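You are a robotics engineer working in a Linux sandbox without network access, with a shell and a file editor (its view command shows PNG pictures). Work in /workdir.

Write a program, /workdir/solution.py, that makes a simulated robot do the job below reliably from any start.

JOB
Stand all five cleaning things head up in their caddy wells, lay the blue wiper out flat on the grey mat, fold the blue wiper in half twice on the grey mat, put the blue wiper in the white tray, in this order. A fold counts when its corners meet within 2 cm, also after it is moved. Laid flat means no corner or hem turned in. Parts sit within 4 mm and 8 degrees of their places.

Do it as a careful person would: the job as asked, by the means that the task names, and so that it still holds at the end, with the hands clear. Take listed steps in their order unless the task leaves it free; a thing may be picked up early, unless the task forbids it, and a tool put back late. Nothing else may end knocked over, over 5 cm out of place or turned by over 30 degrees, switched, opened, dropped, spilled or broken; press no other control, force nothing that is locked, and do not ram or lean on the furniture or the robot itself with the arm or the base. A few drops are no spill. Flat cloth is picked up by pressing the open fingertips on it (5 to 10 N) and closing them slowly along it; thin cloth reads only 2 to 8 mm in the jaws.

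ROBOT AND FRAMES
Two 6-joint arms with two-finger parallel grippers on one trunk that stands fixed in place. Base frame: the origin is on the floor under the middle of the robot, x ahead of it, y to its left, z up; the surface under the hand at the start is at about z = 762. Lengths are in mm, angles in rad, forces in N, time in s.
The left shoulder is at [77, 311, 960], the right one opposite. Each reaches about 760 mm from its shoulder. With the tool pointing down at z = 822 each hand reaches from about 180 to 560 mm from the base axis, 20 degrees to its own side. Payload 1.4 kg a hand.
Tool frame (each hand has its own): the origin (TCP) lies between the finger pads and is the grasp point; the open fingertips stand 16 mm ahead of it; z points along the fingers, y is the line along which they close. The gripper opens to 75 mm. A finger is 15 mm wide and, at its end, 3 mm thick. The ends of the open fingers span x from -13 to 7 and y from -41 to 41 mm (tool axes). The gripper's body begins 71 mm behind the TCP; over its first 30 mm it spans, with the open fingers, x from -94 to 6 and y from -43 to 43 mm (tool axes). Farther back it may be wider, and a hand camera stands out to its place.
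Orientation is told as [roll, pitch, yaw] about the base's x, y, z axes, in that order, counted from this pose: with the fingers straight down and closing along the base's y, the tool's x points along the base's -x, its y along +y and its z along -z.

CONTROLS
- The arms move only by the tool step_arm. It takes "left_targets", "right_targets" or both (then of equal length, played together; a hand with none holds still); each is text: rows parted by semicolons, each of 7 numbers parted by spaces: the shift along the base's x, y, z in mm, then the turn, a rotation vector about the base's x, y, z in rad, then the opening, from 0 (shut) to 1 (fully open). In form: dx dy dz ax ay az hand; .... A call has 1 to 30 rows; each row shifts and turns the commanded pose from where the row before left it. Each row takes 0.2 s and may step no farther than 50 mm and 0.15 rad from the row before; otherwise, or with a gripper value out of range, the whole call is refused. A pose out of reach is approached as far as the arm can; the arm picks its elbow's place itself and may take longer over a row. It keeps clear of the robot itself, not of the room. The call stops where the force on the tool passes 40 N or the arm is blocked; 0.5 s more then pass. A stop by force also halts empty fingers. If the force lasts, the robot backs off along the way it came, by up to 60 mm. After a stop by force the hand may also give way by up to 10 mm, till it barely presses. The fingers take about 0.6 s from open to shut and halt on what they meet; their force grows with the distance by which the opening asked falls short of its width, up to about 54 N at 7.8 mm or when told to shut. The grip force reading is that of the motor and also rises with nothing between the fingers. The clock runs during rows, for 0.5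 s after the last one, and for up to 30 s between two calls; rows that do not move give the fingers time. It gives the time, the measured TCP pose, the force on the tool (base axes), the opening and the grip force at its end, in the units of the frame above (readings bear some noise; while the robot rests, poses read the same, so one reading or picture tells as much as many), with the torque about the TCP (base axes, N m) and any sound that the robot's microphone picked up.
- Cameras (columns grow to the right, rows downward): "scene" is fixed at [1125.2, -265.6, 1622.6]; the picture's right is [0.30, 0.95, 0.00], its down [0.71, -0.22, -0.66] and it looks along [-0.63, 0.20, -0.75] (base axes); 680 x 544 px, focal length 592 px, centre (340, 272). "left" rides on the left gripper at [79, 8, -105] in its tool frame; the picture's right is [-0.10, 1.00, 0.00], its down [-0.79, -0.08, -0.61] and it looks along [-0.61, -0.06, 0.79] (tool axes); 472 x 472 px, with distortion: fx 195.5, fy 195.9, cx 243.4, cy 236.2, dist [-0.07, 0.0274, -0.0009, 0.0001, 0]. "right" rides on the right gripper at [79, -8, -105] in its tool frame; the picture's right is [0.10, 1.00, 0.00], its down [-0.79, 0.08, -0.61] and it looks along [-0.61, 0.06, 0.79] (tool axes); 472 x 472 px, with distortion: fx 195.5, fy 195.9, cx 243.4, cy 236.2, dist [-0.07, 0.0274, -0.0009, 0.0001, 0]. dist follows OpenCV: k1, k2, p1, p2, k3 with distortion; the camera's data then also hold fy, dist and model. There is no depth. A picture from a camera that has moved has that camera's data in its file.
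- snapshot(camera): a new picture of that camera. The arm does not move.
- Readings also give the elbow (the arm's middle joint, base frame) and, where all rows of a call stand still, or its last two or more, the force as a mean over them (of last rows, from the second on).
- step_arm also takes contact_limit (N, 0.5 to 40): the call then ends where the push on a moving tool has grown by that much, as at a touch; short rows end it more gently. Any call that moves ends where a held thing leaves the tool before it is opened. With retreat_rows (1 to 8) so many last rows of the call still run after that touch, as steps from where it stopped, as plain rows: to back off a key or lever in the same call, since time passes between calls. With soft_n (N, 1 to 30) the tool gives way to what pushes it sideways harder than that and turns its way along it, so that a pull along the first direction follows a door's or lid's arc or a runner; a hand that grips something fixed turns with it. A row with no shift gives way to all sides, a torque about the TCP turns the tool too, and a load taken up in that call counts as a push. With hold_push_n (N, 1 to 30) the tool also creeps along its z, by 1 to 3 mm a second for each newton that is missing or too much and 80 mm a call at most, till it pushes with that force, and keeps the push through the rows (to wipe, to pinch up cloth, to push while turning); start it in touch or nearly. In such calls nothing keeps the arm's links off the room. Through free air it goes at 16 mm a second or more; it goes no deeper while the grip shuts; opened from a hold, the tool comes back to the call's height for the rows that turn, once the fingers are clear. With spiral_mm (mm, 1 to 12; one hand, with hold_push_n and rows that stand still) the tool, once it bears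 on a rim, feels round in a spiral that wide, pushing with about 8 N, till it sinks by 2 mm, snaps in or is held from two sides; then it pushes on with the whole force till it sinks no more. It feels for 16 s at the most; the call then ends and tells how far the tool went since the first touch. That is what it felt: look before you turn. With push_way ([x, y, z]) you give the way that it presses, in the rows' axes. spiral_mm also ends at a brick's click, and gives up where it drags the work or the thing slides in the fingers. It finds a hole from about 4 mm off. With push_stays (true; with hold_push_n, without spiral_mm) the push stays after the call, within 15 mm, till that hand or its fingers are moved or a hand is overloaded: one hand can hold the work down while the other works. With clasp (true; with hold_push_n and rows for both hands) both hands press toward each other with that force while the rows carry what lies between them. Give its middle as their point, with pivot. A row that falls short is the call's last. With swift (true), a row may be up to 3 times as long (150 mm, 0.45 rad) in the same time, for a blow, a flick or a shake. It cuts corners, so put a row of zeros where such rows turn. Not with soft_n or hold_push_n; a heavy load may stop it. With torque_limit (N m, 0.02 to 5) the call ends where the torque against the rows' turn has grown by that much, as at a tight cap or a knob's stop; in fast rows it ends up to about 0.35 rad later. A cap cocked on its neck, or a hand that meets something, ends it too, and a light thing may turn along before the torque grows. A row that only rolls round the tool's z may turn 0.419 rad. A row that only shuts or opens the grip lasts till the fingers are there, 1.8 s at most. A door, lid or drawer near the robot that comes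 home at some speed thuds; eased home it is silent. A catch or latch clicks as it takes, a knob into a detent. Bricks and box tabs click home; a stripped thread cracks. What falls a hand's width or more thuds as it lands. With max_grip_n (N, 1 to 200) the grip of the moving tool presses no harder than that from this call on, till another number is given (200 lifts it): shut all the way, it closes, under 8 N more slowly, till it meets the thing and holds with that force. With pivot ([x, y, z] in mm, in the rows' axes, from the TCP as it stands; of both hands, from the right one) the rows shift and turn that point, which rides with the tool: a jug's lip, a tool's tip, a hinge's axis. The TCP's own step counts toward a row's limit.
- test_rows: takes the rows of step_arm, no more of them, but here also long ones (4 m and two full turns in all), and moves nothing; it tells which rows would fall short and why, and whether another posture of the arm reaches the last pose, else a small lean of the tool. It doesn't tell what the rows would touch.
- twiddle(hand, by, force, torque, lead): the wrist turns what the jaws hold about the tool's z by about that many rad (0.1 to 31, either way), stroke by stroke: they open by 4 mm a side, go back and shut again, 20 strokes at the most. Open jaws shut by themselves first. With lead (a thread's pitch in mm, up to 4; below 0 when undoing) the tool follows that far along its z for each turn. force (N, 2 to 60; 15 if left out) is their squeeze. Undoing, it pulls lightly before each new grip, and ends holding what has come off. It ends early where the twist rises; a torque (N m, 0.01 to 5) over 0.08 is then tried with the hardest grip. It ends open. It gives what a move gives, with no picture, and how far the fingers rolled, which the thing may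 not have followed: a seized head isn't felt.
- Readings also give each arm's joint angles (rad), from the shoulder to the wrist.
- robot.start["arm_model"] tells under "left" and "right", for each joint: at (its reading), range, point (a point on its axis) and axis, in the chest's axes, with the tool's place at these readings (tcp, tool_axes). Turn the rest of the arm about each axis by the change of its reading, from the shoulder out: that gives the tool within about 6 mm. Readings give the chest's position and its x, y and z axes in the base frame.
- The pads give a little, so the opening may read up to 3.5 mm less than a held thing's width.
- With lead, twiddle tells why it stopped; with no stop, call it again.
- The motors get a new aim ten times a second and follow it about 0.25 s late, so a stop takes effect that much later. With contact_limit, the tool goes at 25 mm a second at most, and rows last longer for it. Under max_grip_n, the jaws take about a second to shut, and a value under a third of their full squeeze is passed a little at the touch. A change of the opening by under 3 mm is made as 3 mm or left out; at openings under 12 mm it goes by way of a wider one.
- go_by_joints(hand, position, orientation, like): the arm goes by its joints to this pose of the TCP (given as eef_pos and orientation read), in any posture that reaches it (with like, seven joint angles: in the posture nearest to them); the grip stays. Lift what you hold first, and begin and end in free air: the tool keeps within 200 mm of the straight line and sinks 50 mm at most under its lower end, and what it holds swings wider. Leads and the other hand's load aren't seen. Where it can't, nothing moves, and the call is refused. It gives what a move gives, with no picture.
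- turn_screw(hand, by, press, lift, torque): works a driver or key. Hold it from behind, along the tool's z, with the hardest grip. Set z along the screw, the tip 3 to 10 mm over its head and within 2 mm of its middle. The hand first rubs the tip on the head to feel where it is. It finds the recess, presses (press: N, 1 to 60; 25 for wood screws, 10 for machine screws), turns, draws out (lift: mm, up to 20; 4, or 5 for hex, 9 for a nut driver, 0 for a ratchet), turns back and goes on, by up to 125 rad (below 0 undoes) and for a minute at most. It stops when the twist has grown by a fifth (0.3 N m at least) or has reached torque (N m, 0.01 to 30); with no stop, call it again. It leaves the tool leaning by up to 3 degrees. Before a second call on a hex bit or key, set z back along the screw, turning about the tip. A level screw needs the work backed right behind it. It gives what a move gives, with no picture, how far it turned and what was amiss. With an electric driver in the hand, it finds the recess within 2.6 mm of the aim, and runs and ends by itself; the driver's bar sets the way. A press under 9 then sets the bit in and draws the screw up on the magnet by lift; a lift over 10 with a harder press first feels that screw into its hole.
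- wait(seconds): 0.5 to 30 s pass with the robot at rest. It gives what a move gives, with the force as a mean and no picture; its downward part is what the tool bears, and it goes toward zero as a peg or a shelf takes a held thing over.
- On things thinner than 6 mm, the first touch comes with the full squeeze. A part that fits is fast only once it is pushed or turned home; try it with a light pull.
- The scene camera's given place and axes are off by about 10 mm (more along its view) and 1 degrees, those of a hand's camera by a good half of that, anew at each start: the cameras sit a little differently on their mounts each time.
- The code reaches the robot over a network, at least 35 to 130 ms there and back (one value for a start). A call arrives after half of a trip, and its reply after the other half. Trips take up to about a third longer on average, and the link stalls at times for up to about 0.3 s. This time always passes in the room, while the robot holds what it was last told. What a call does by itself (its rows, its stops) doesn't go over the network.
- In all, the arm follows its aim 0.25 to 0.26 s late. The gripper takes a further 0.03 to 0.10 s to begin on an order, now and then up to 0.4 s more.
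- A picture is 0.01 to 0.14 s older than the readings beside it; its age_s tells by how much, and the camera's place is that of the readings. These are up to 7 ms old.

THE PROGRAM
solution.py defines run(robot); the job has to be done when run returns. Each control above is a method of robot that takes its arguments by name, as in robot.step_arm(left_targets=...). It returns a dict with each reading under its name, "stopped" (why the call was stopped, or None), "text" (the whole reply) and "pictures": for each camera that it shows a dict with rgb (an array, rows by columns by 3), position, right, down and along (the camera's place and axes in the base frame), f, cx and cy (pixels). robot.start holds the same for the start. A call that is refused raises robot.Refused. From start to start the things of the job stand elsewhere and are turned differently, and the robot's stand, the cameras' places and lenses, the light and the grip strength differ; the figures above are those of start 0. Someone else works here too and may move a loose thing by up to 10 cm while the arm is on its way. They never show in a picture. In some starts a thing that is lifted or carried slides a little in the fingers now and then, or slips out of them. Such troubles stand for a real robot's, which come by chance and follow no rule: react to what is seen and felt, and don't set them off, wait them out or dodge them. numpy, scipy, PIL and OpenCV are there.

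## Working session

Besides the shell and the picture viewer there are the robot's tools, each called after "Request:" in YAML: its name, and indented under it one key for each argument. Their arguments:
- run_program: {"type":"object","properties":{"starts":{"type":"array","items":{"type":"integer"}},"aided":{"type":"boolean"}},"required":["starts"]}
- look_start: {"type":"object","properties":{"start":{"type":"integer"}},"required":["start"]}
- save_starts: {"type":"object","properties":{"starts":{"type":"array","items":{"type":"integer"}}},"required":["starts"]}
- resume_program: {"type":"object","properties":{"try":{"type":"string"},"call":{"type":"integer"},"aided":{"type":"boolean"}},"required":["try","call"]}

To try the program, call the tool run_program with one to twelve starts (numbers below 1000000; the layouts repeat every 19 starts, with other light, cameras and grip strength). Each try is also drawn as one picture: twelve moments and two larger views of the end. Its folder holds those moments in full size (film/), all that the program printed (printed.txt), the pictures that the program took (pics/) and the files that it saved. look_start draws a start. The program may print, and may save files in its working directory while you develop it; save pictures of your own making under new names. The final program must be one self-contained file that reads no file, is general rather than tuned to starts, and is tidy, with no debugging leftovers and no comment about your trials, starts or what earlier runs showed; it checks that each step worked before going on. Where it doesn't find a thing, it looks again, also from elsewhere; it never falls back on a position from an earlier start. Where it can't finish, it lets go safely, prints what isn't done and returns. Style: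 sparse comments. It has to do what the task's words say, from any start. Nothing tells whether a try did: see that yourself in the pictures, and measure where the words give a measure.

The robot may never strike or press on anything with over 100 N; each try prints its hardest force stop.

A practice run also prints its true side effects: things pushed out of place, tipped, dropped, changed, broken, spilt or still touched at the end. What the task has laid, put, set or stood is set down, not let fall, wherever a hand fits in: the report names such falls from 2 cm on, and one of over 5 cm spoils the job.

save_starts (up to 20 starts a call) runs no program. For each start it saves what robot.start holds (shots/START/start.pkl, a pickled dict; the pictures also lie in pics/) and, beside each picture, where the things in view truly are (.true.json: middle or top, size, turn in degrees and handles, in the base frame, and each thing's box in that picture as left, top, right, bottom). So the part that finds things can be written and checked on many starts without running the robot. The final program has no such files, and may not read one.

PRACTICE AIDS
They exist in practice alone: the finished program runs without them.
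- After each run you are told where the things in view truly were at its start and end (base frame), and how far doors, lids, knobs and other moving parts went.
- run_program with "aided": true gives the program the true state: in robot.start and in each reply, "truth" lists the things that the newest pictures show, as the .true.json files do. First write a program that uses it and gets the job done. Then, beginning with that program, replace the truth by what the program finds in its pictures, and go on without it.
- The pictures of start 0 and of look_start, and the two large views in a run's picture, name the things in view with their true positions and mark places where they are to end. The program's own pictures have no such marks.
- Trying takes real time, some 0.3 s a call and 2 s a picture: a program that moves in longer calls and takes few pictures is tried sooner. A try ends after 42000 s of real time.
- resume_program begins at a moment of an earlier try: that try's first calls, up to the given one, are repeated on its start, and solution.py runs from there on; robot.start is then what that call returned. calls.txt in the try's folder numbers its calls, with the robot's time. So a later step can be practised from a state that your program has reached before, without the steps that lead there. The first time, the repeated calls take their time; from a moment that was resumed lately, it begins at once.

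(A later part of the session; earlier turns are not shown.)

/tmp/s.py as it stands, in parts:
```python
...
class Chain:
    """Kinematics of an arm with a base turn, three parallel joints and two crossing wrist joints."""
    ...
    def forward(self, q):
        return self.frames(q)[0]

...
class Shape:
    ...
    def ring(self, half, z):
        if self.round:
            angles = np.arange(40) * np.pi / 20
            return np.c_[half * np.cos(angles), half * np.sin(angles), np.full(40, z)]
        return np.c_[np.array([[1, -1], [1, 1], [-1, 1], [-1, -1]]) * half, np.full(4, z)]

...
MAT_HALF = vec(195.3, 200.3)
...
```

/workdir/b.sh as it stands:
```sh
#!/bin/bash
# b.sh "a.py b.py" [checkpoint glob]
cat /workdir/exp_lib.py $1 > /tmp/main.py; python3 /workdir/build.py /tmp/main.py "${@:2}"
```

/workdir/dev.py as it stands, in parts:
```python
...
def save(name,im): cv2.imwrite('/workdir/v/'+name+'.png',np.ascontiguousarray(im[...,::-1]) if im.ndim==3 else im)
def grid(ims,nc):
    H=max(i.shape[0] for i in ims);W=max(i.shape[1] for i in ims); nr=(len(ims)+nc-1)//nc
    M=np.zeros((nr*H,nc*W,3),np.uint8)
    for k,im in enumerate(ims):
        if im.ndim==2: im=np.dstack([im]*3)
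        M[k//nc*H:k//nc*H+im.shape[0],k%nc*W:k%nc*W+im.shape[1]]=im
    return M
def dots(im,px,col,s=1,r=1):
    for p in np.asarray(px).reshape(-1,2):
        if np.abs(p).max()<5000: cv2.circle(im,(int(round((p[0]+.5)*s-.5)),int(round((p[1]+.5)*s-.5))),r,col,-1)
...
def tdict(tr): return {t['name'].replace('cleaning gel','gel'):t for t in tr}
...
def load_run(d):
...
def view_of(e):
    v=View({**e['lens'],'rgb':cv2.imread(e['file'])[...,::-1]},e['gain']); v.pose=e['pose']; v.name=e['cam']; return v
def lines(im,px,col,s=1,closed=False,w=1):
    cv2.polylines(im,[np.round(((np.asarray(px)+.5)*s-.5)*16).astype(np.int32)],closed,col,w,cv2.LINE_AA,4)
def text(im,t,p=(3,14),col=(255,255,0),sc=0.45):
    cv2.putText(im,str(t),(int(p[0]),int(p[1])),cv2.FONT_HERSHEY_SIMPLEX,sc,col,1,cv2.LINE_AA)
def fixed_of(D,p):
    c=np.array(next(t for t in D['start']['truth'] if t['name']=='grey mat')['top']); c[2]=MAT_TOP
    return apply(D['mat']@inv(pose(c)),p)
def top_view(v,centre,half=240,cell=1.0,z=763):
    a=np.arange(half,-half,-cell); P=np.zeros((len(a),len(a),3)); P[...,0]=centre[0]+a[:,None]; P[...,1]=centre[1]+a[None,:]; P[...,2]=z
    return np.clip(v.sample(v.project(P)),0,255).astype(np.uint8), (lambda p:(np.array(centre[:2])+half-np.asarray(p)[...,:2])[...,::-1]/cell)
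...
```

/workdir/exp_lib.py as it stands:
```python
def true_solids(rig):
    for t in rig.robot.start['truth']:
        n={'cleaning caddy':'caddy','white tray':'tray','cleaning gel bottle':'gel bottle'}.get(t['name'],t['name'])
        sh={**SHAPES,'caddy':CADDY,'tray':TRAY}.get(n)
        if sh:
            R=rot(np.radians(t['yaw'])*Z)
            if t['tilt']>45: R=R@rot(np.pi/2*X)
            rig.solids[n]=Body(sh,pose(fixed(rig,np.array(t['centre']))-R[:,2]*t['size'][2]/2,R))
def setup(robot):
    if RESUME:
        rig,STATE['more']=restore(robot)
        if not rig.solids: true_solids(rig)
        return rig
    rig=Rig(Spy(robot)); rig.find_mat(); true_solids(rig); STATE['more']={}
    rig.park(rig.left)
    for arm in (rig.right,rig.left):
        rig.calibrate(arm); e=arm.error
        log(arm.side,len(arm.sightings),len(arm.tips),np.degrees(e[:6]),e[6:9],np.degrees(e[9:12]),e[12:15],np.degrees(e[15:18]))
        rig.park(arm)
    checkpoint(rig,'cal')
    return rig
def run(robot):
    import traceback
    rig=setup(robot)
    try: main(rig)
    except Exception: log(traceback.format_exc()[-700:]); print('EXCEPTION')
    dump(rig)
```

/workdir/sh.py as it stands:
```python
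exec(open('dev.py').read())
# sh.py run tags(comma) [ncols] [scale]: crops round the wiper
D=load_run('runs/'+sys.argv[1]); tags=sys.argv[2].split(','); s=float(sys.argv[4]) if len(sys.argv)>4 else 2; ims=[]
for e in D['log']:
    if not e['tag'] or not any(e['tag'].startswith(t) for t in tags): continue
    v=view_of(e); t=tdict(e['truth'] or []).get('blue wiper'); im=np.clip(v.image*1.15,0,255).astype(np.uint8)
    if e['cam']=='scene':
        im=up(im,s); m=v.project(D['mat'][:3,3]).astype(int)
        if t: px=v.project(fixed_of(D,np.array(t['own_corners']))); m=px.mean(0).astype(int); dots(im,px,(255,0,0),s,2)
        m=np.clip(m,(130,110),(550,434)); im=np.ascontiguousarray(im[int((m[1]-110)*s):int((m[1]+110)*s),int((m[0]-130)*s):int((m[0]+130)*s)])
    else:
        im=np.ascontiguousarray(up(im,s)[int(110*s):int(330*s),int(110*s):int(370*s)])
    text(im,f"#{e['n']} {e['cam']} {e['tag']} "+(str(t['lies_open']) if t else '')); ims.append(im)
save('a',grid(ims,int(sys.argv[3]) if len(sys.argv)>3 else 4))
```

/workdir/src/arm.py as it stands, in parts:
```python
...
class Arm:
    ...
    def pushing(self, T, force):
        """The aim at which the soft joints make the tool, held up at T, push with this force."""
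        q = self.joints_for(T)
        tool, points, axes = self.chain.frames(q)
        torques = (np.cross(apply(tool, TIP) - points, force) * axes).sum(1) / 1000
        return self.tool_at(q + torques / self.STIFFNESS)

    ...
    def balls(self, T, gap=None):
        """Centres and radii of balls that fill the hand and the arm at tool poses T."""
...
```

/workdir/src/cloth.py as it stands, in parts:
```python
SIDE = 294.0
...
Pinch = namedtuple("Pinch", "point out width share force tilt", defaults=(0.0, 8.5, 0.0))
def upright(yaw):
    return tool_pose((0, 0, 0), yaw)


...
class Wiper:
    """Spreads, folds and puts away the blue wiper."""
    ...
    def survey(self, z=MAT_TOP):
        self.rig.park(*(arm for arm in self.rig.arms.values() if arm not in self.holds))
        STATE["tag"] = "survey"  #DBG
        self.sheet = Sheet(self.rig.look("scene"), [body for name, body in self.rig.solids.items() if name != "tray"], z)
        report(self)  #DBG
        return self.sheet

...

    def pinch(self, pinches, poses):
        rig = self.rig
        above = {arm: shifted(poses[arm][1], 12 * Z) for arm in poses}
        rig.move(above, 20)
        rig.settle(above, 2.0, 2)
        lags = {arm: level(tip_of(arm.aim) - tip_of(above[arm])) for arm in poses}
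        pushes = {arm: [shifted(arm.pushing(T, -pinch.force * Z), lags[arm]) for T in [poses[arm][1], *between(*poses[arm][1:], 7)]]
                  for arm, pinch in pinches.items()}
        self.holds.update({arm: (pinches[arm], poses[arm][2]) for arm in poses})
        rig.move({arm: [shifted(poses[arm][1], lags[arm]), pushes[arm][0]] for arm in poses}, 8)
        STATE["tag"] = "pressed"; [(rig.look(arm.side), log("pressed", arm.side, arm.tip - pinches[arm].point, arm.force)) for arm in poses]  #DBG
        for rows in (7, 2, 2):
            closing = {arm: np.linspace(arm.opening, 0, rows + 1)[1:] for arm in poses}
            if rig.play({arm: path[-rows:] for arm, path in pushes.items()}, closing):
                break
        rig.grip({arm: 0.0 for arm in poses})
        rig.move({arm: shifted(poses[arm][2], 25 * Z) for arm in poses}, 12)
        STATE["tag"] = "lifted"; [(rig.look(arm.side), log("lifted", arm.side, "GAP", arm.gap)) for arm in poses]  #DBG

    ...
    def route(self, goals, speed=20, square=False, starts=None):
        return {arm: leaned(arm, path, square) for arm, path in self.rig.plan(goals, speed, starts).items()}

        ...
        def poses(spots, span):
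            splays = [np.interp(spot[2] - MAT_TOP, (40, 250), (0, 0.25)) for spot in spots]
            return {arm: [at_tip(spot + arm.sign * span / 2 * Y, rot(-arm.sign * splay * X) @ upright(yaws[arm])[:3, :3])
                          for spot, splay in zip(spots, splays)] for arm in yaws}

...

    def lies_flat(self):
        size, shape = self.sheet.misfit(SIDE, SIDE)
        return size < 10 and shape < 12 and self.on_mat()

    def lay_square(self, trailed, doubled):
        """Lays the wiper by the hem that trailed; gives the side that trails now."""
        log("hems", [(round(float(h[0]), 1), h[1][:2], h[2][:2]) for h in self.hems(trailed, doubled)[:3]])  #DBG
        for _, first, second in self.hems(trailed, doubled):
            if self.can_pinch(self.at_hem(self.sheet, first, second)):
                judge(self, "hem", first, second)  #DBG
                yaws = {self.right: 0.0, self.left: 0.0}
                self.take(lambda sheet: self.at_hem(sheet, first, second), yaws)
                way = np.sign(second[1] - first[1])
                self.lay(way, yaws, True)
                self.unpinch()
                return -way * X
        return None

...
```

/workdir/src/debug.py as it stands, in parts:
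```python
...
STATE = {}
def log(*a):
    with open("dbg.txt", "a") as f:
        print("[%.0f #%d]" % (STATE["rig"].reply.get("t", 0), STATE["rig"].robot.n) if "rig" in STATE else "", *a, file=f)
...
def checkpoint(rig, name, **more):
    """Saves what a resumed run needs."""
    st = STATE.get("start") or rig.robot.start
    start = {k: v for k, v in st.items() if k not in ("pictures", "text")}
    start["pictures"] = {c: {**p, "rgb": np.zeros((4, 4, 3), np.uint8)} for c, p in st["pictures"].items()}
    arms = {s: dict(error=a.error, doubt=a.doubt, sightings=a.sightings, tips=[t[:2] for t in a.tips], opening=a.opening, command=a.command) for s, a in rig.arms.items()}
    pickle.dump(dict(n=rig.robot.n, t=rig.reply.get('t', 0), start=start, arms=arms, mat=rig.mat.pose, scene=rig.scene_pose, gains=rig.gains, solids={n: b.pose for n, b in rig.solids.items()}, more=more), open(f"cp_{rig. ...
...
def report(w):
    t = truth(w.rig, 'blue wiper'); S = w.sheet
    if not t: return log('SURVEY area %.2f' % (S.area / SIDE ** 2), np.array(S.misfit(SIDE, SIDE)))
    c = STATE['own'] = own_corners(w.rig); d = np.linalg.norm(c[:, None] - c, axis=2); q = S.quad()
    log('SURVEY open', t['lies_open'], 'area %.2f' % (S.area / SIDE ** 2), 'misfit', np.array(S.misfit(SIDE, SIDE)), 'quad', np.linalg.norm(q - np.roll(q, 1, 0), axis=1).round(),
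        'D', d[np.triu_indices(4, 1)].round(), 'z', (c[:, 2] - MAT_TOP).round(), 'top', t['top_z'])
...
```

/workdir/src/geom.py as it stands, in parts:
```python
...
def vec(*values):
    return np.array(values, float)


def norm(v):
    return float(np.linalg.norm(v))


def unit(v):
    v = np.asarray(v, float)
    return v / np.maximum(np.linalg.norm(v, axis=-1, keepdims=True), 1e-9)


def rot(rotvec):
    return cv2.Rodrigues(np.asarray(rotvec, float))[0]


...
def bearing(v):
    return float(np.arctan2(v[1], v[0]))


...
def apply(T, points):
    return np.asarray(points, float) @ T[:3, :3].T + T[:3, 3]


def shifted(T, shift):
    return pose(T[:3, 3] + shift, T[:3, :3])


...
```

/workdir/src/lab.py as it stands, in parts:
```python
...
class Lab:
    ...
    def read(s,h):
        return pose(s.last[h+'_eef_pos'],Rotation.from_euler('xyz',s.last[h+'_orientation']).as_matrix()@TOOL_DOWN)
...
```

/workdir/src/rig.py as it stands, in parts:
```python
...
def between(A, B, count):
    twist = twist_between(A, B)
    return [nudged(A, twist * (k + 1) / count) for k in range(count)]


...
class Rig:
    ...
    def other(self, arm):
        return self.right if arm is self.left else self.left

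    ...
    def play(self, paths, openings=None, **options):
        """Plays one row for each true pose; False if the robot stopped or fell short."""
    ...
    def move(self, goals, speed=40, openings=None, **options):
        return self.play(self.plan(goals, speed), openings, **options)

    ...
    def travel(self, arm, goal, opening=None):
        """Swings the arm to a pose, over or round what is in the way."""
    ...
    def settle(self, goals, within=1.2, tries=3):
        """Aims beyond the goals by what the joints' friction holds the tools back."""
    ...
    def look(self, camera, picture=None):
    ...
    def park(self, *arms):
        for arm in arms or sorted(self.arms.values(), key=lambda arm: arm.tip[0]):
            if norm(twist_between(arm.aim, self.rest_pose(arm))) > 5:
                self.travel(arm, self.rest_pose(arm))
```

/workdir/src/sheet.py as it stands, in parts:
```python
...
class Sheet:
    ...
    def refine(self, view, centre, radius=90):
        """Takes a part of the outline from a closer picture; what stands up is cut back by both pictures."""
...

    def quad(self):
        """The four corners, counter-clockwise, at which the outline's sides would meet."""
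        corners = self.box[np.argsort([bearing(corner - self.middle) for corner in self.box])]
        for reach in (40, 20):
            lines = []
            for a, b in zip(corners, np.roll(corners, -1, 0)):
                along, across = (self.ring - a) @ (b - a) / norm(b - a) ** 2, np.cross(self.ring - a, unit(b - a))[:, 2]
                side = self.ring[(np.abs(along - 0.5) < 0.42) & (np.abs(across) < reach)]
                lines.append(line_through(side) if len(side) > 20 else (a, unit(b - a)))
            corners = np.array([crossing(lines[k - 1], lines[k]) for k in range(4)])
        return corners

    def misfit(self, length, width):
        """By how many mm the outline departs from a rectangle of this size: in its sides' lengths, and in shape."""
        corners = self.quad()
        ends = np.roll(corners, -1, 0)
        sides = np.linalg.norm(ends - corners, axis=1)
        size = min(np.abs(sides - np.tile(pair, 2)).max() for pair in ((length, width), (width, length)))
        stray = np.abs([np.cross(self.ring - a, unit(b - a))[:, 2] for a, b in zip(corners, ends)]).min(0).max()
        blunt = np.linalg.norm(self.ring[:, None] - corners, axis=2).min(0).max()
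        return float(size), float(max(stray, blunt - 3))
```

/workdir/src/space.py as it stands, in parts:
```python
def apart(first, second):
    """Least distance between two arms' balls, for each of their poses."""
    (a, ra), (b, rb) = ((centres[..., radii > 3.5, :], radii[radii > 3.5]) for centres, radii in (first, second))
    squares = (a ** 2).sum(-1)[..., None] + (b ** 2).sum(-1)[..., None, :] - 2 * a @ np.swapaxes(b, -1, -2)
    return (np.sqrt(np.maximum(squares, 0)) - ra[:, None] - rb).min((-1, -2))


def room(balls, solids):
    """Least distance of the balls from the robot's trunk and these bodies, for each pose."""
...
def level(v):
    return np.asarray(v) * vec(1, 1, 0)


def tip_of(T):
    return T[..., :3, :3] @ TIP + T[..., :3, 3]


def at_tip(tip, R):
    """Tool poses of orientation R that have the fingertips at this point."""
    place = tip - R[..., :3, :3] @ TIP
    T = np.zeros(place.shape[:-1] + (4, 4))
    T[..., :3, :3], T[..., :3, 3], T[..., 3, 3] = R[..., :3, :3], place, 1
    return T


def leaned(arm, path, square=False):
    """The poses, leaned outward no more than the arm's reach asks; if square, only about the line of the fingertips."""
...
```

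```bash
cd /workdir; cat runs/042*/dbg.txt; rm -f v/a.png; python3 sh.py $(basename $(ls -d runs/042*)) survey,hover,pressed,opened,lifted 5 1.3
```

```text
[183 #118] SURVEY open 0.97 area 0.98 misfit [7.7 9.9] quad [288. 286. 291. 290.] D [290. 413. 287. 292. 394. 274.] z [ 2.  2.  2. 22.] top 784.0
[183 #118] NOTE bad [28.9  5.4  2.9  4.2]
[189 #123] pressed [ 1.  -0.2  3.9] [0.1 0.3 7.3] tilt -0.06135760783310924 -0.06994284733753278
[192 #125] opened [11.  11.5  1.8] [0.2 1.3 5.6] tilt -0.016738704087557118
[196 #129] SURVEY open 0.97 area 0.98 misfit [11.4  8. ] quad [283. 289. 292. 289.] D [290. 413. 287. 292. 401. 282.] z [ 2.  2.  2. 13.] top 777.0
[202 #134] pressed [1.7 0.2 3.5] [0.6 0.4 8.3] tilt -0.06226265936438253 -0.06994284733753277
[205 #136] opened [12.  10.4  1.7] [0.6 1.8 4.4] tilt -0.014728869546768586
[209 #140] SURVEY open 0.96 area 0.97 misfit [11.7 10.8] quad [282. 288. 292. 290.] D [290. 413. 284. 293. 398. 280.] z [ 2.  2.  2. 13.] top 776.0
[216 #145] pressed [0.2 0.5 3.8] [-1.6 -1.   5.8] tilt -0.06605181726983278 -0.06994284733753277
[219 #147] opened [-8.5  9.2  2.1] [1.9 2.7 7.5] tilt -0.023976410062421464
[224 #151] SURVEY open 0.96 area 0.96 misfit [11.  10.2] quad [284. 283. 287. 292.] D [290. 405. 284. 282. 398. 280.] z [ 2.  2.  2. 13.] top 776.0
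```

View /workdir/v/a.png

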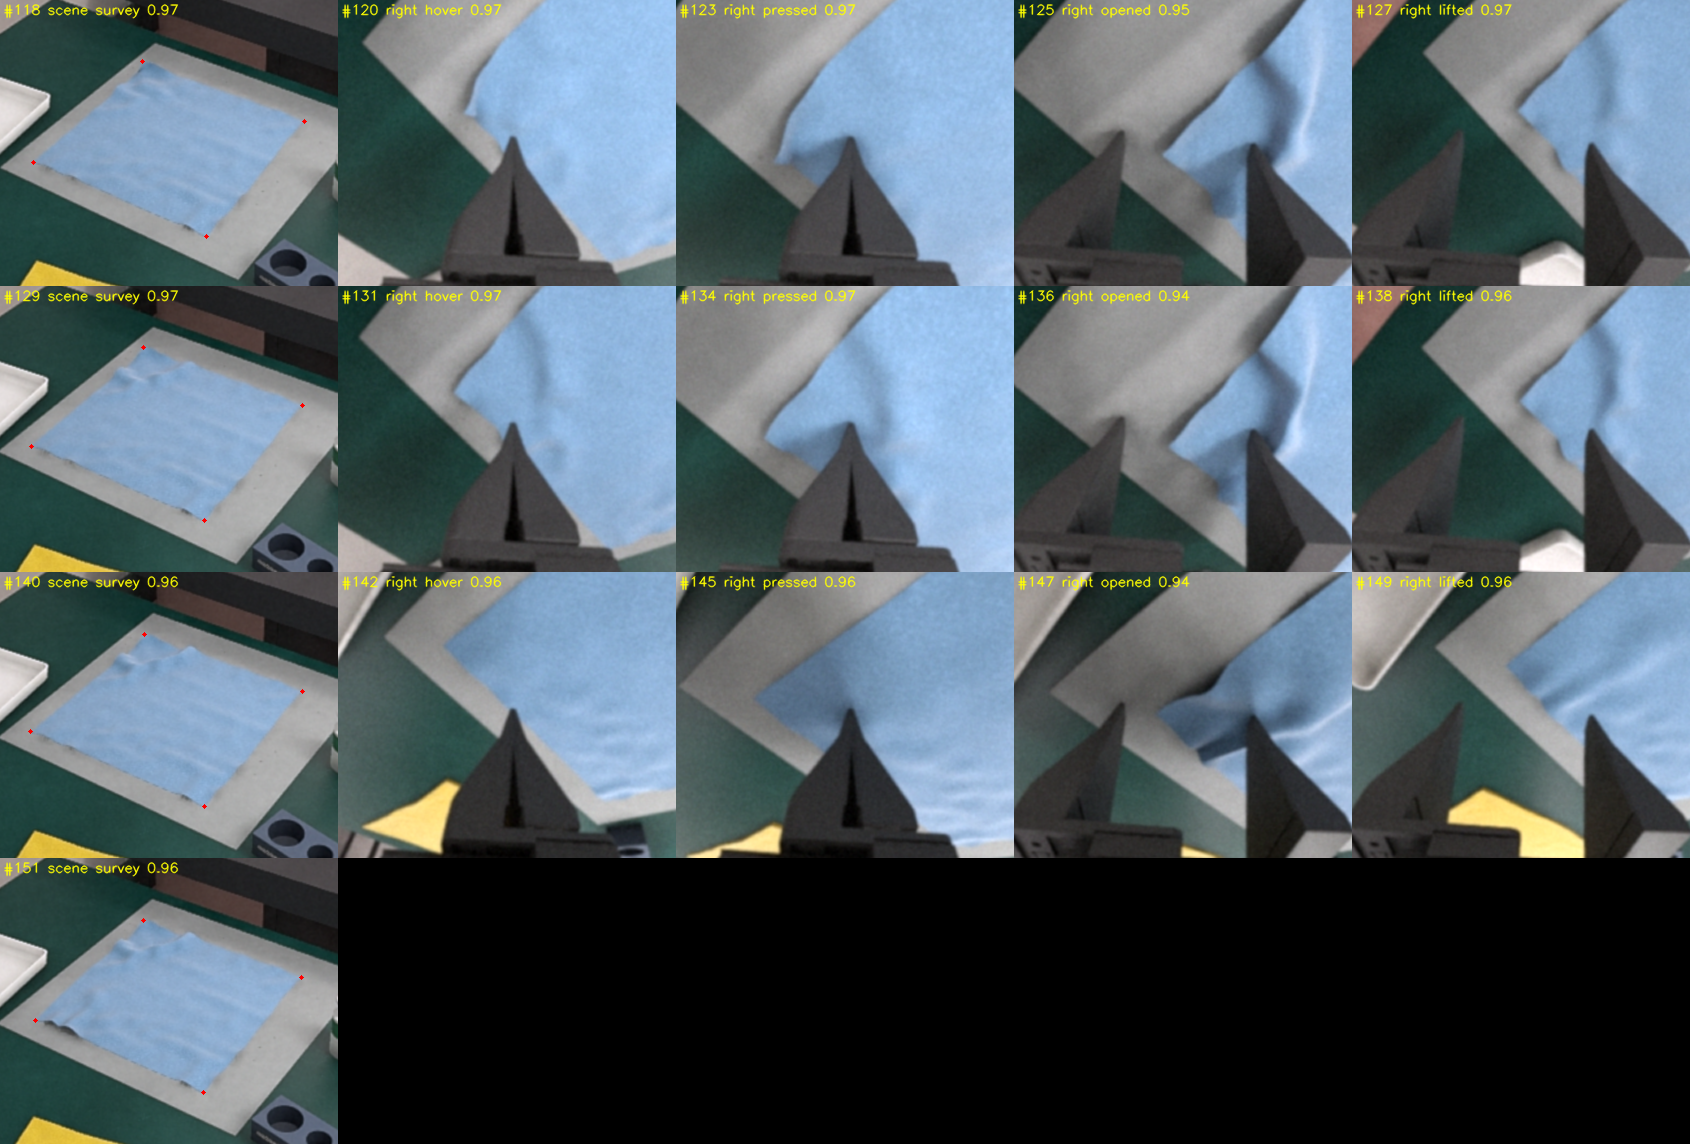

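```bash
cd /workdir && cat old/exp_f3.py old/exp_g3.py old/exp_t4.py; grep -n "def pat" -A16 old/exp_cl.py;  grep -n "def edge_pinch" -A32 old/exp_cl.py; cat fake.py
```

```text
def main(rig):
    R,L=rig.right,rig.left; m=rig.mat.pose[:3,3]
    t=wiper(rig,'begin'); own=t['own']
    pr,pl=(own[0]+own[1])/2,(own[2]+own[3])/2; u=unit((pl-pr)*vec(1,1,0))
    g={R:fixed_pinch(R,pr+u*12,bearing(u),(0.0,0.1,0.2,0.3,)),L:fixed_pinch(L,pl-u*12,bearing(-u),(0.0,0.1,0.2,0.3,))}
    g={R:fixed_pinch(R,pr+u*12,bearing(u),(0.3,)),L:fixed_pinch(L,pl-u*12,bearing(-u),(0.3,))}
    if not pinch(rig,g): return
    up=lambda d:{a:shifted(g[a],d) for a in g}
    rig.move(up(Z*90),20); wiper(rig,'hang')
    def go(*pts,speed=15):
        paths={}
        for a in g:
            out=[]
            for x,z in pts:
                T=shifted(g[a],vec(x,0,z)); way=bearing(T[:3,3]-a.chain.base)
                for lean in np.arange(0,1,0.05):
                    U=pose(T[:3,3],rot(lean*np.cross(heading(way),Z))@T[:3,:3]); U=shifted(U,tip_of(T)-tip_of(U))
                    if a.reaches(U,0.08): break
                out.append(U)
            paths[a]=out; log(a.side,lean)
        rig.move(paths,speed)
    go((0,160)); wiper(rig,'hang')
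    go((60,160)); wiper(rig,'hang'); checkpoint(rig,'hang')
    go((60,145),(30,135),(-30,70)); wiper(rig,'hang'); go((-70,25),(-110,6)); wiper(rig,'down')
    STATE['tag']='down'; rig.look('right')
    rig.play({a:between(a.aim,shifted(a.aim,Y*a.sign*40+5*Z),6) for a in (R,L)},{a:np.linspace(0.1,0.3,6) for a in (R,L)})
    finish(rig)
def main(rig):
    R,L=rig.right,rig.left; m=rig.mat.pose[:3,3]
    t=wiper(rig,'begin'); own=t['own']
    u=unit((own[3]-own[0])*vec(1,1,0)); n=np.cross(u,Z)
    p=own[3]-n*62; a=L; out=u; length=norm(own[3]-own[0])
    spots={a:(p,out)}
    g=edge_pinch(rig,spots,width=44,outside=7,tilt=0.04,share=1,rows=8,force=10); edge=spots[a][0]
    checkpoint(rig,'held',edge=edge,out=out,T=g[a],length=length)
    T=g[a]; fin=25
    def at(d,z,turn):
        U=pose((0,0,0),rot(turn*np.cross(-out,Z))@T[:3,:3]); return eased(a,shifted(U,edge-out*d+z*Z-tip_of(U)))
    span=length-fin
    rig.move({a:[at(45,45,0),at(80,80,0)]},15); wiper(rig,'hang'); rig.look(a.side)
    rig.move({a:[at(span/2+20,100,0)]},15); wiper(rig,'hang'); rig.look(a.side)
    rig.move({a:[at(span-50,65,-0.1)]},15); wiper(rig,'hang')
    rig.move({a:[at(span-20,35,-0.2),at(span,14,-0.2)]},15); wiper(rig,'down'); rig.look(a.side); checkpoint(rig,'down')
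    rig.grip({a:0.15},2); rig.look(a.side)
    rig.move({a:[at(span+40,16,-0.2)]},8); rig.look(a.side)
    pairs(finish(rig))
WHICH,DEPTH,WIDTH,TURN=0,30,75,0
def main(rig):
    R,L=rig.right,rig.left; m=rig.mat.pose[:3,3]; a=R
    t=wiper(rig,'begin'); pairs(t); b=outline_box(rig,rig.look('scene'),m); mid=b.mean(0); log(b)
    k=np.linalg.norm(b-t['own'].mean(0),axis=1).argmin(); corner=b[(k+WHICH)%4]; out=unit(corner-mid); half=norm(corner-mid)
    p=corner-out*DEPTH; r=bearing(p-a.chain.base); yaw=r+wrap(bearing(out)-r,np.pi)
    T=fixed_pinch(a,p,yaw,(0,0.1,0.2,0.3))
    pinch(rig,{a:T},WIDTH)
    tray=fixed(rig,vec(600,-375,764)); way=heading(bearing(out)+TURN)
    def at(p,w): 
        U=pose((0,0,0),rot(wrap(bearing(w)-bearing(out))*Z)@T[:3,:3]); return eased(a,shifted(U,p-tip_of(U)))
    p0=tip_of(T)
    rig.move({a:[at(p0+70*Z-out*25,out)]},15); pairs(wiper(rig,'hang')); rig.look(a.side)
    rig.move({a:[at(p0+215*Z-out*110,out)]},15); pairs(wiper(rig,'hang')); rig.look(a.side)
    end=tray+way*(half-DEPTH)
    rig.swing(a,at(end-way*170+215*Z,way)); pairs(wiper(rig,'hang'))
    rig.move({a:[at(end-way*160+170*Z,way),at(end-way*90+100*Z,way)]},15); wiper(rig,'hang')
    rig.move({a:[at(end-way*30+35*Z,way),at(end+6*Z,way)]},15); pairs(wiper(rig,'down')); rig.look(a.side)
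    rig.grip({a:0.8},4); rig.look(a.side)
    rig.move({a:[at(end+50*Z,way)]},10); rig.look(a.side)
    t=finish(rig); pairs(t)
196:def pat(rig,a,p,out,force=10,width=0):
197-    yaw=bearing(out); r=bearing(p-a.chain.base); yaw=r+wrap(yaw+np.pi/2-r,np.pi)
198-    T=eased(a,at_tip(vec(p[0],p[1],max(p[2],MAT_TOP)+3),yaw))
199-    rig.swing(a,eased(a,shifted(T,60*Z-out*25)),{a:width/75}); rig.look(a.side)
200-    rig.move({a:[shifted(T,25*Z-out*18),shifted(T,10*Z-out*5)]},10); press(rig,{a:T},force); rig.look(a.side); rig.wait(2)
201-    rig.move({a:shifted(T,40*Z)},10); rig.look(a.side)
166:def edge_pinch(rig,spots,width=50,outside=10,tilt=0.12,force=8.5,rows=6,share=0):
167-    STATE['tag']='pinch'; g={}
168-    for a,(p,out) in spots.items():
169-        T=edge_pose(a,p,out,width,outside,tilt); rig.swing(a,shifted(T,60*Z),{a:width/75})
170-        e=find_edge(rig.look(a.side),p,out); log('edge shift',(e-p)@out); spots[a]=(e,out)
171-        g[a]=edge_pose(a,e,out,width,outside,tilt)
172-    rig.move({a:shifted(T,12*Z) for a,T in g.items()},25)
173-    press(rig,g,force)
174-    for a in g: rig.look(a.side)
175-    if share:
176-        ends={a:shifted(T,-spots[a][1]*share*width/2) for a,T in g.items()}
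177-        rig.play({a:[a.pushing(T,-force*Z) for T in between(g[a],ends[a],rows)] for a in g},{a:np.linspace(width/75,0,rows+1)[1:] for a in g})
178-        g=ends; rig.grip({a:0.0 for a in g})
179-    else: rig.grip({a:0.0 for a in g},rows)
180-    for a in g: log('shut',a.tip-tip_of(g[a]),a.force,a.gap); rig.look(a.side)
181-    rig.move({a:shifted(T,25*Z) for a,T in g.items()},12)
182-    for a in g: log('lift',a.side,a.tip,a.force,'GAP',a.gap,a.squeeze); rig.look(a.side)
183-    return g
184-def eased(a,T):
185-    way=bearing(T[:3,3]-a.chain.base)
186-    for lean in np.arange(0,1,0.05):
187-        U=pose(T[:3,3],rot(lean*np.cross(heading(way),Z))@T[:3,:3]); U=shifted(U,tip_of(T)-tip_of(U))
188-        if a.reaches(U,0.08): break
189-    return U
190-def outline_box(rig,view,centre,half=260):
191-    a=np.arange(-half,half,1.0); P=np.stack(np.meshgrid(centre[0]+a,centre[1]+a,[MAT_TOP+3],indexing='ij'),-1)[:,:,0]
192-    m=(view.evidence(P,'wiper')[0]>0.5).astype(np.uint8); m=cv2.morphologyEx(m,cv2.MORPH_OPEN,np.ones((5,5),np.uint8))
193-    c=max(cv2.findContours(m,cv2.RETR_EXTERNAL,cv2.CHAIN_APPROX_NONE)[0],key=cv2.contourArea)
194-    b=cv2.boxPoints(cv2.minAreaRect(c)).astype(int)
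195-    return P[b[:,1],b[:,0]]
196-def pat(rig,a,p,out,force=10,width=0):
197-    yaw=bearing(out); r=bearing(p-a.chain.base); yaw=r+wrap(yaw+np.pi/2-r,np.pi)
198-    T=eased(a,at_tip(vec(p[0],p[1],max(p[2],MAT_TOP)+3),yaw))
exec(open('dev.py').read())
class Fake:
    """kinematic stand-in"""
    class Refused(Exception): pass
    def __init__(s,start):
        s.start=start; s.n=0; s.truth=None; s.t=0; s.state={k:v for k,v in start.items() if k.startswith(('left','right'))}
        s.T={a:pose(start[a+'_eef_pos'],Rotation.from_euler('xyz',start[a+'_orientation']).as_matrix()@TOOL_DOWN) for a in SIDES}; s.gap={a:75 for a in SIDES}; s.taut=None
    def reply(s):
        s.n+=1; r=dict(s.state,stopped=None,t=s.t)
        T=dict(s.T)
        if max(s.gap.values())<3 and s.taut:
            d=T['left'][:3,3]-T['right'][:3,3]; e=max(0,norm(d)-s.taut)*unit(d)/2; T={'left':shifted(T['left'],-e),'right':shifted(T['right'],e)}
        for a in SIDES:
            r[a+'_eef_pos']=T[a][:3,3]; r[a+'_orientation']=Rotation.from_matrix(T[a][:3,:3]@TOOL_DOWN).as_euler('xyz'); r[a+'_finger_gap']=s.gap[a]
        return r
    def step_arm(s,**k):
        for a in SIDES:
            if a+'_targets' in k:
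                rows=[np.array(r.split(),float) for r in k[a+'_targets'].split(';')]
                for r in rows:
                    assert norm(r[:3])<=50 and norm(r[3:6])<=0.15 and 0<=r[6]<=1
                    s.T[a]=nudged(s.T[a],r[:6]); s.gap[a]=max(2,75*r[6])
        s.t+=0.2*len(rows)+0.5; return s.reply()
    def wait(s,seconds): return s.reply()
    def snapshot(s,camera):
        p=s.start['pictures'][camera]; return dict(pictures={camera:{**p,'rgb':np.zeros((8,8,3),np.uint8)}})
def log(*a): print(*a)
def record(*a): pass
def checkpoint(*a,**k): pass
def judge(*a): pass
def report(*a): pass
def fake_rig(cp):
    D=pickle.load(open(cp,'rb')); f=Fake(D['start']); rig=Rig(f); rig.mat,rig.scene_pose,rig.gains=Body(MAT,D['mat']),D['scene'],D['gains']
    rig.solids={n:Body({**SHAPES,'caddy':CADDY,'tray':TRAY}[n],T) for n,T in D['solids'].items()}
    for s,a in rig.arms.items(): a.__dict__.update(D['arms'][s]); f.T[s]=a.command
    rig.note(f.reply()); return rig,D
def logged_sheet(run,n):
    return Sheet(view_of(next(e for e in load_run(run)['log'] if e['n']==n)))
Sheet.refine=lambda *a:None
```

```bash
cd /workdir && cp src/cloth.py old/cloth_s12.py && python3 - <<'E'
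s=open('src/sheet.py').read()
s=s.replace('''    def quad(self):
        """The four corners, counter-clockwise, at which the outline's sides would meet."""
        corners = self.box[np.argsort([bearing(corner - self.middle) for corner in self.box])]''','''    def quad(self):
        """The corners at which the outline's sides would meet: near right, far right, far left, near left."""
        corners = self.box[np.argsort([bearing(corner - self.middle) for corner in self.box])]''')
a=s.index('    def misfit')
s=s[:a]+'''    def misfit(self, length, width):
        """By how many mm the outline departs from a rectangle: in its sides' lengths, in their course, and at each corner."""
        corners = self.quad()
        ends = np.roll(corners, -1, 0)
        sides = np.linalg.norm(ends - corners, axis=1)
        size = min(np.abs(sides - np.tile(pair, 2)).max() for pair in ((length, width), (width, length)))
        gaps = np.linalg.norm(self.ring[:, None] - corners, axis=2)
        strays = np.abs([np.cross(self.ring - a, unit(b - a))[:, 2] for a, b in zip(corners, ends)]).min(0)
        return float(size), float(strays[gaps.min(1) > 30].max()), gaps.min(0)
'''
open('src/sheet.py','w').write(s)
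s=open('src/debug.py').read()
s=s.replace("np.array(S.misfit(SIDE, SIDE))","np.hstack(S.misfit(SIDE, SIDE)).round()")
open('src/debug.py','w').write(s)
s=open('src/cloth.py').read()
s=s.replace('''    def pinch(self, pinches, poses):
        rig = self.rig
        above = {arm: shifted(poses[arm][1], 12 * Z) for arm in poses}
        rig.move(above, 20)
        rig.settle(above, 2.0, 2)
        lags = {arm: level(tip_of(arm.aim) - tip_of(above[arm])) for arm in poses}
''','''    def lower(self, goals, height=12):
        """Comes down to just over the poses; gives how far each hand has to aim aside to get there."""
        above = {arm: shifted(goal, height * Z) for arm, goal in goals.items()}
        self.rig.move(above, 20)
        self.rig.settle(above, 2.0, 2)
        return {arm: level(tip_of(arm.aim) - tip_of(above[arm])) for arm in goals}

    def pinch(self, pinches, poses):
        rig, lags = self.rig, self.lower({arm: poses[arm][1] for arm in poses})
''')
a=s.index('    def lies_flat'); b=s.index('    def lay_square')
s=s[:a]+'''    def nearer_first(self, point):
        return sorted(self.rig.arms.values(), key=lambda arm: -arm.sign * point[1])

    def examine(self, corners):
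        """Improves the outline round these corners by a close look at each."""
        rig = self.rig
        for corner in sorted(corners, key=lambda corner: -corner[0]):
            arm = self.nearer_first(corner)[0]
            far = corner[0] > self.sheet.middle[0]
            goals = (leaned(arm, at_tip(corner + vec(-20 if far else 75, 0, z), upright(0)))[0] for z in (60, 100, 140))
            goal = next((goal for goal in goals if room(arm.balls([goal], 75), rig.solids.values()).min() > 12), None)
            if goal is not None:
                if apart(arm.balls([goal], 75), rig.other(arm).balls([rig.other(arm).aim])).min() < 60:
                    rig.park(rig.other(arm))
                rig.travel(arm, goal, 1.0)
                STATE["tag"] = "examine"  #DBG
                self.sheet.refine(rig.look(arm.side), corner, 130)

    def iron(self, corner, out, reach):
        """Pins the cloth with one finger, sweeps a turned-up corner outward with the other and presses it down."""
        rig, width, tilt = self.rig, min(75, reach - 6), 0.15
        pinch = Pinch(corner - (reach - width / 2) * out, out, width, 1, 4, -tilt)
        arm, stances = next(((arm, stances) for arm in self.nearer_first(corner) if (stances := self.stances(arm, pinch, None))), (None, None))
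        if not arm:
            return
        _, end, begin = stances[0][1]
        rig.park(rig.other(arm))
        rig.travel(arm, shifted(begin, 65 * Z), 0.0)
        STATE["tag"] = "hover"; rig.look(arm.side)  #DBG
        lag = self.lower({arm: begin}, 25)[arm]
        swept = shifted(end, 4 * out + width / 2 * tilt * Z)
        flat = at_tip(tip_of(end) + 4 * out, rot((tilt + 0.03) * np.cross(Z, out)) @ end[:3, :3])
        pushes = [arm.pushing(T, -pinch.force * Z) for T in [begin, begin, *between(begin, swept, 8), *between(swept, flat, 3), flat, flat]]
        rig.play({arm: [shifted(T, lag) for T in [*between(shifted(begin, 25 * Z), begin, 3), *pushes]]},
                 {arm: np.r_[[0] * 4, np.linspace(0, 1, 9), [1] * 5] * width / 75})
        STATE["tag"] = "opened"; rig.look(arm.side); log("ironed", arm.tip - tip_of(flat), arm.force)  #DBG
        rig.play(self.route({arm: shifted(arm.aim, 65 * Z)}, 15))

    def flaws(self):
        """How far the spread wiper is from flat: in size, along its hems, and at each corner."""
        blunt = self.sheet.misfit(SIDE, SIDE)[2]
        self.examine(self.sheet.quad())
        size, stray, closer = self.sheet.misfit(SIDE, SIDE)
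        log("NOTE flaws", round(size), round(stray), blunt.round(), closer.round(), "true", miss_of(self))  #DBG
        return size, stray, np.maximum(blunt - 2, closer)

'''+s[b:]
open('src/cloth.py','w').write(s)
s=open('src/debug.py').read()
s=s.replace("def judge(","""def miss_of(w):
    if 'own' not in STATE: return ''
    return np.linalg.norm(w.sheet.quad()[:, None] - STATE['own'], axis=2).min(1).round()
def judge(""")
open('src/debug.py','w').write(s)
E
cat > exp_i.py <<'E'
def main(rig):
    w = Wiper(rig); w.survey(); size, stray, blunt = w.flaws()
    for k in np.argsort(blunt)[::-1][[0, 1]]:
        c = w.sheet.quad()[k]
        w.iron(c, unit(c - w.sheet.middle), np.clip(2 * blunt[k] + 22, 52, 81)); w.survey(); w.flaws()
    checkpoint(rig, 'ironed')
E
./b.sh exp_i.py 'runs/040_start6/cp_0117*' 'runs/040_start8/cp_0145*' 'runs/040_start2/cp_0146*' 'runs/040_start7/cp_0157*'
```

```text
resume from ['runs/040_start6/cp_0117_flat.pkl', 'runs/040_start8/cp_0145_spread.pkl', 'runs/040_start2/cp_0146_spread.pkl', 'runs/040_start7/cp_0157_spread.pkl']
```

Request:
resume_program:
  try: "040_start6"
  call: 117
  aided: true

```text
start 6: the program ran to its end; ended at 229 s after 32 calls; force stops 0; side effects: none; picture: runs/043_start6/film.png
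truly, at the start (base frame, mm): cleaning caddy middle [584.0, 328.0, 778.0], turned 80.0 degrees; alcohol dispenser middle [381.0, 247.0, 806.0], turned -101.0 degrees; swab tube middle [445.0, 327.0, 803.0], turned 67.0 degrees; flux pen middle [197.0, 372.0, 768.0], turned -179.0 degrees; board brush middle [283.0, 325.0, 776.0], turned -1.0 degrees; cleaning gel bottle middle [290.0, 440.0, 804.0], turned 176.0 degrees; blue wiper middle [300.0, -296.0, 782.0], its own corners [[245.0, -243.0, 761.0], [271.0, -364.0, 768.0], [300.0, -360.0, 782.0], [360.0, -226.0, 760.0]], 27% lying open; grey mat top [405.0, 0.0, 762.0], turned -90.0 degrees; wiper tray top [564.0, -329.0, 764.0], turned -85.0 degrees; white plastic bag middle [631.0, 610.0, 788.0]
truly, at the end (base frame, mm): cleaning caddy middle [584.0, 328.0, 778.0], turned 80.0 degrees; alcohol dispenser middle [381.0, 247.0, 806.0], turned -101.0 degrees; swab tube middle [445.0, 327.0, 803.0], turned 67.0 degrees; flux pen middle [197.0, 372.0, 768.0], turned -179.0 degrees; board brush middle [283.0, 325.0, 776.0], turned -1.0 degrees; cleaning gel bottle middle [290.0, 440.0, 804.0], turned 176.0 degrees; blue wiper middle [416.0, -22.0, 763.0], its own corners [[269.0, 120.0, 763.0], [559.0, 126.0, 763.0], [567.0, -166.0, 763.0], [286.0, -168.0, 773.0]], 97% lying open; grey mat top [405.0, 0.0, 762.0], turned -90.0 degrees; wiper tray top [564.0, -329.0, 764.0], turned -85.0 degrees; bench wiper middle [849.0, 151.0, 763.0], its own corners [[1036.0, 6.0, 763.0], [993.0, 327.0, 765.0], [673.0, 290.0, 763.0], [715.0, -30.0, 764.0]], 100% lying open; white tray middle [564.0, -329.0, 772.0], turned -85.0 degrees
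EXCEPTION
```

```bash
cd /workdir; cat runs/043*/dbg.txt; rm -f v/a.png; python3 sh.py $(basename $(ls -d runs/043*)) survey,hover,examine,opened 7 0.9
```

```text
[183 #118] SURVEY open 0.97 area 0.98 misfit [8. 6. 8. 2. 2. 6.] quad [288. 286. 291. 290.] D [290. 413. 287. 292. 394. 274.] z [ 2.  2.  2. 22.] top 784.0
[195 #126] NOTE flaws 10 9 [8. 2. 2. 6.] [22.  1.  6.  4.] true [29.  5. 13.  9.]
[206 #132] ironed [7.8 7.6 5.4] [1.1 1.6 5.8]
[210 #135] SURVEY open 0.97 area 0.98 misfit [9. 6. 4. 2. 2. 5.] quad [285. 289. 291. 288.] D [290. 413. 289. 292. 401. 281.] z [ 2.  2.  2. 12.] top 775.0
[222 #143] NOTE flaws 16 6 [4. 2. 2. 5.] [10.  2.  6.  3.] true [16.  4. 13.  9.]
[229 #149] 2 * blunt[k] + 22, 52, 81)); w.survey(); w.flaws()
    ~~~~~~^^^^^^^^^^^^^^^^^^^^^^^^^^^^^^^^^^^^^^^^^^^^^^^^^^^^^^^^^^^^^^^^^
  File "solution.py", line 1424, in iron
    rig.play({arm: [shifted(T, lag) for T in [*between(shifted(begin, 25 * Z), begin, 3), *pushes]]},
    ~~~~~~~~^^^^^^^^^^^^^^^^^^^^^^^^^^^^^^^^^^^^^^^^^^^^^^^^^^^^^^^^^^^^^^^^^^^^^^^^^^^^^^^^^^^^^^^^^
             {arm: np.r_[[0] * 4, np.linspace(0, 1, 9), [1] * 5] * width / 75})
             ^^^^^^^^^^^^^^^^^^^^^^^^^^^^^^^^^^^^^^^^^^^^^^^^^^^^^^^^^^^^^^^^^^
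  File "solution.py", line 835, in play
    raise Trouble(f"a move lies beyond the {arm.side} arm's reach")
<run_path>.Trouble: a move lies beyond the left arm's reach
```

View /workdir/v/a.png

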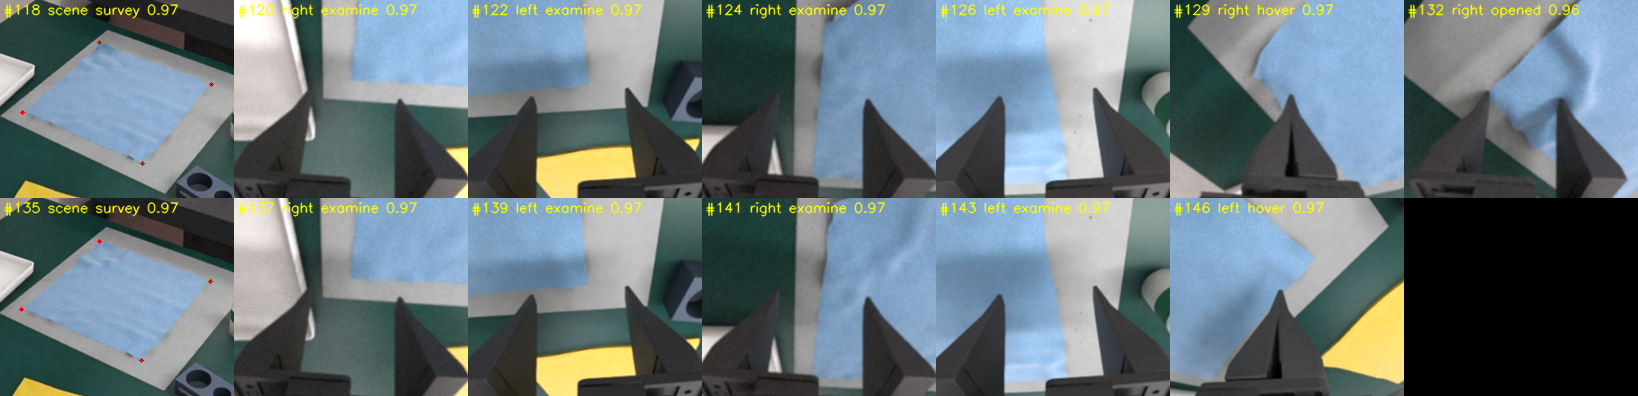

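```bash
cd /workdir && cat > an3.py <<'E'
exec(open('dev.py').read())
D=load_run('runs/'+sys.argv[1]); ims=[]; own=None
for e in D['log']:
    if e['n'] not in [int(a) for a in sys.argv[2:]]: continue
    v=view_of(e); t=tdict(e['truth'] or []).get('blue wiper')
    im,f=top_view(v,D['mat'][:3,3],half=220,cell=1.0); im=np.ascontiguousarray(im)
    if t: own=fixed_of(D,np.array(t['own_corners']))
    dots(im,f(own),(255,0,0),r=2); lines(im,f(apply(D['mat'],np.array([[1,1,0],[1,-1,0],[-1,-1,0],[-1,1,0]])*np.r_[MAT_HALF,0])),(0,255,0),closed=True)
    text(im,f"#{e['n']} {e['cam']}"); ims.append(im)
save('a',grid(ims,3))
E
rm -f v/a.png; python3 an3.py 043_start6 118 120 122 124 126
```

```text
(no output)
```

View /workdir/v/a.png

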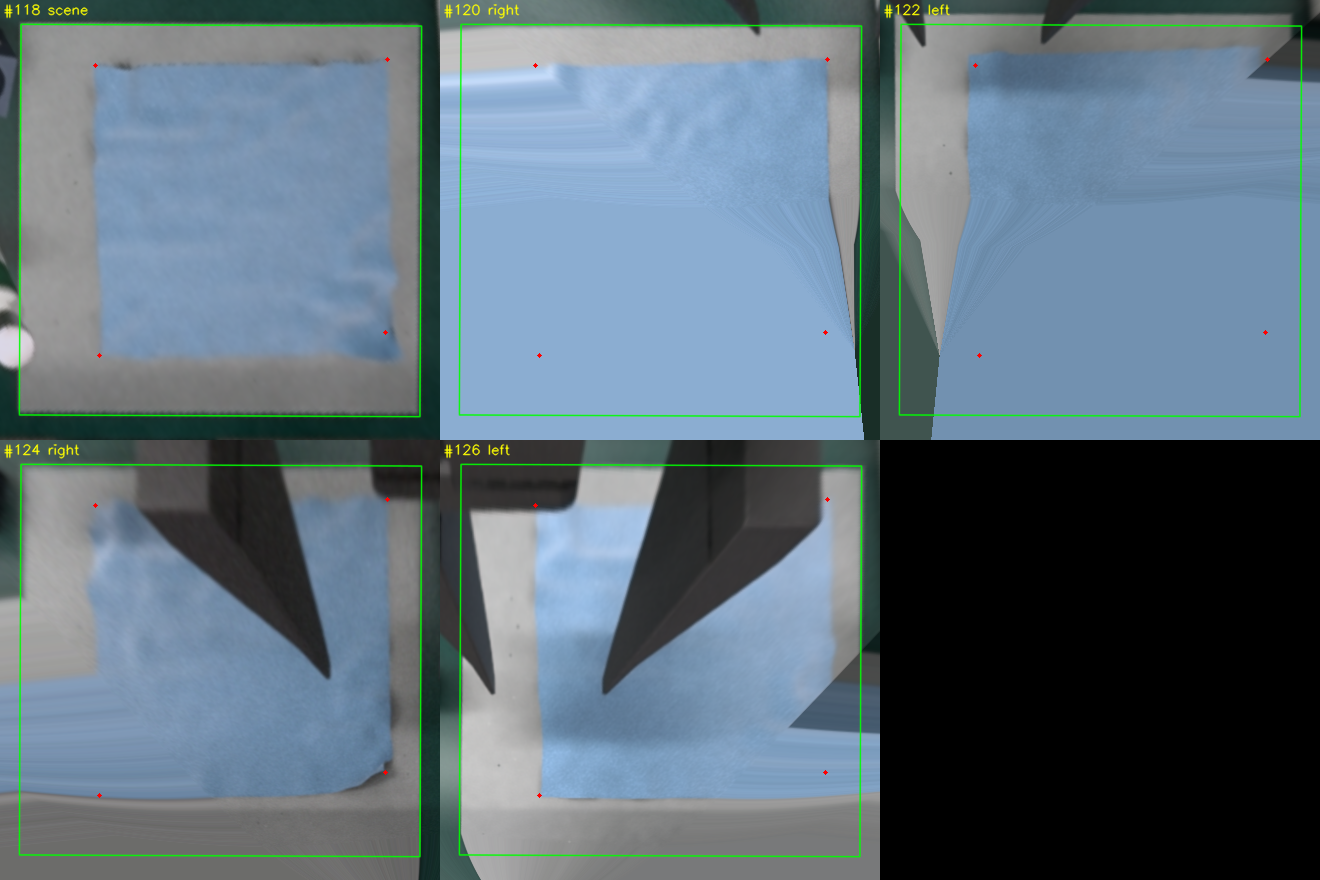

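```bash
cd /workdir && cat > an4.py <<'E'
exec(open('dev.py').read())
for run in sys.argv[1:]:
  D=load_run('runs/'+run); out=[]
  for e in D['log']:
    if e['cam']=='scene': continue
    ch=Chain({**D['start']},e['cam']); T=ch.forward(e['joints'][e['cam']])@D['arms'][e['cam']]['mount']
    out.append('%d%s%s %.1f'%(e['n'],e['cam'][0],(e['tag'] or '-')[0],norm(T[:3,3]-e['lens']['position'])))
  print(run,' | '.join(out))
E
python3 an4.py 043_start6 040_start6 040_start3; grep -n "" runs/043_start6/calls.txt | sed -n '119,124p' | cut -c1-200
```

```text
043_start6 120re 0.8 | 122le 1.8 | 124re 0.2 | 126le 0.3 | 129rh 0.6 | 132ro 0.3 | 137re 0.4 | 139le 0.7 | 141re 0.8 | 143le 0.4 | 146lh 1.2
040_start6 6r- 0.3 | 9r- 0.4 | 12r- 0.4 | 15r- 0.3 | 18r- 0.3 | 21r- 0.3 | 24r- 0.4 | 28l- 0.3 | 31l- 0.1 | 34l- 0.5 | 37l- 0.1 | 40l- 0.3 | 43l- 0.1 | 46l- 0.3 | 50rh 0.6 | 53rp 0.4 | 57rl 0.6 | 64lh 0.3 | 68lp 0.3 | 72ll 0.3 | 83ro 0.5 | 84lo 0.3 | 91rh 0.5 | 92lh 1.0 | 96rp 0.2 | 97lp 0.4 | 101rl 0.2 | 102ll 0.4 | 112ro 0.4 | 113lo 0.6
040_start3 6r- 0.5 | 9r- 0.3 | 12r- 0.2 | 15r- 0.3 | 18r- 0.1 | 21r- 0.6 | 24r- 0.2 | 28l- 0.3 | 31l- 0.2 | 34l- 0.3 | 37l- 0.2 | 40l- 0.4 | 43l- 0.3 | 46l- 0.6 | 50rh 1.0 | 54rp 0.2 | 58rl 0.3 | 65lh 0.4 | 72rh 0.4 | 75rp 0.4 | 79rl 0.9 | 86lh 0.4 | 90lp 0.5 | 94ll 0.4 | 110rh 1.7 | 114rp 0.4 | 118rl 0.5
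119:119 187.1 s step_arm
120:120 187.2 s snapshot
121:121 190.9 s step_arm
122:122 190.9 s snapshot
123:123 192.8 s step_arm
124:124 192.9 s snapshot
```

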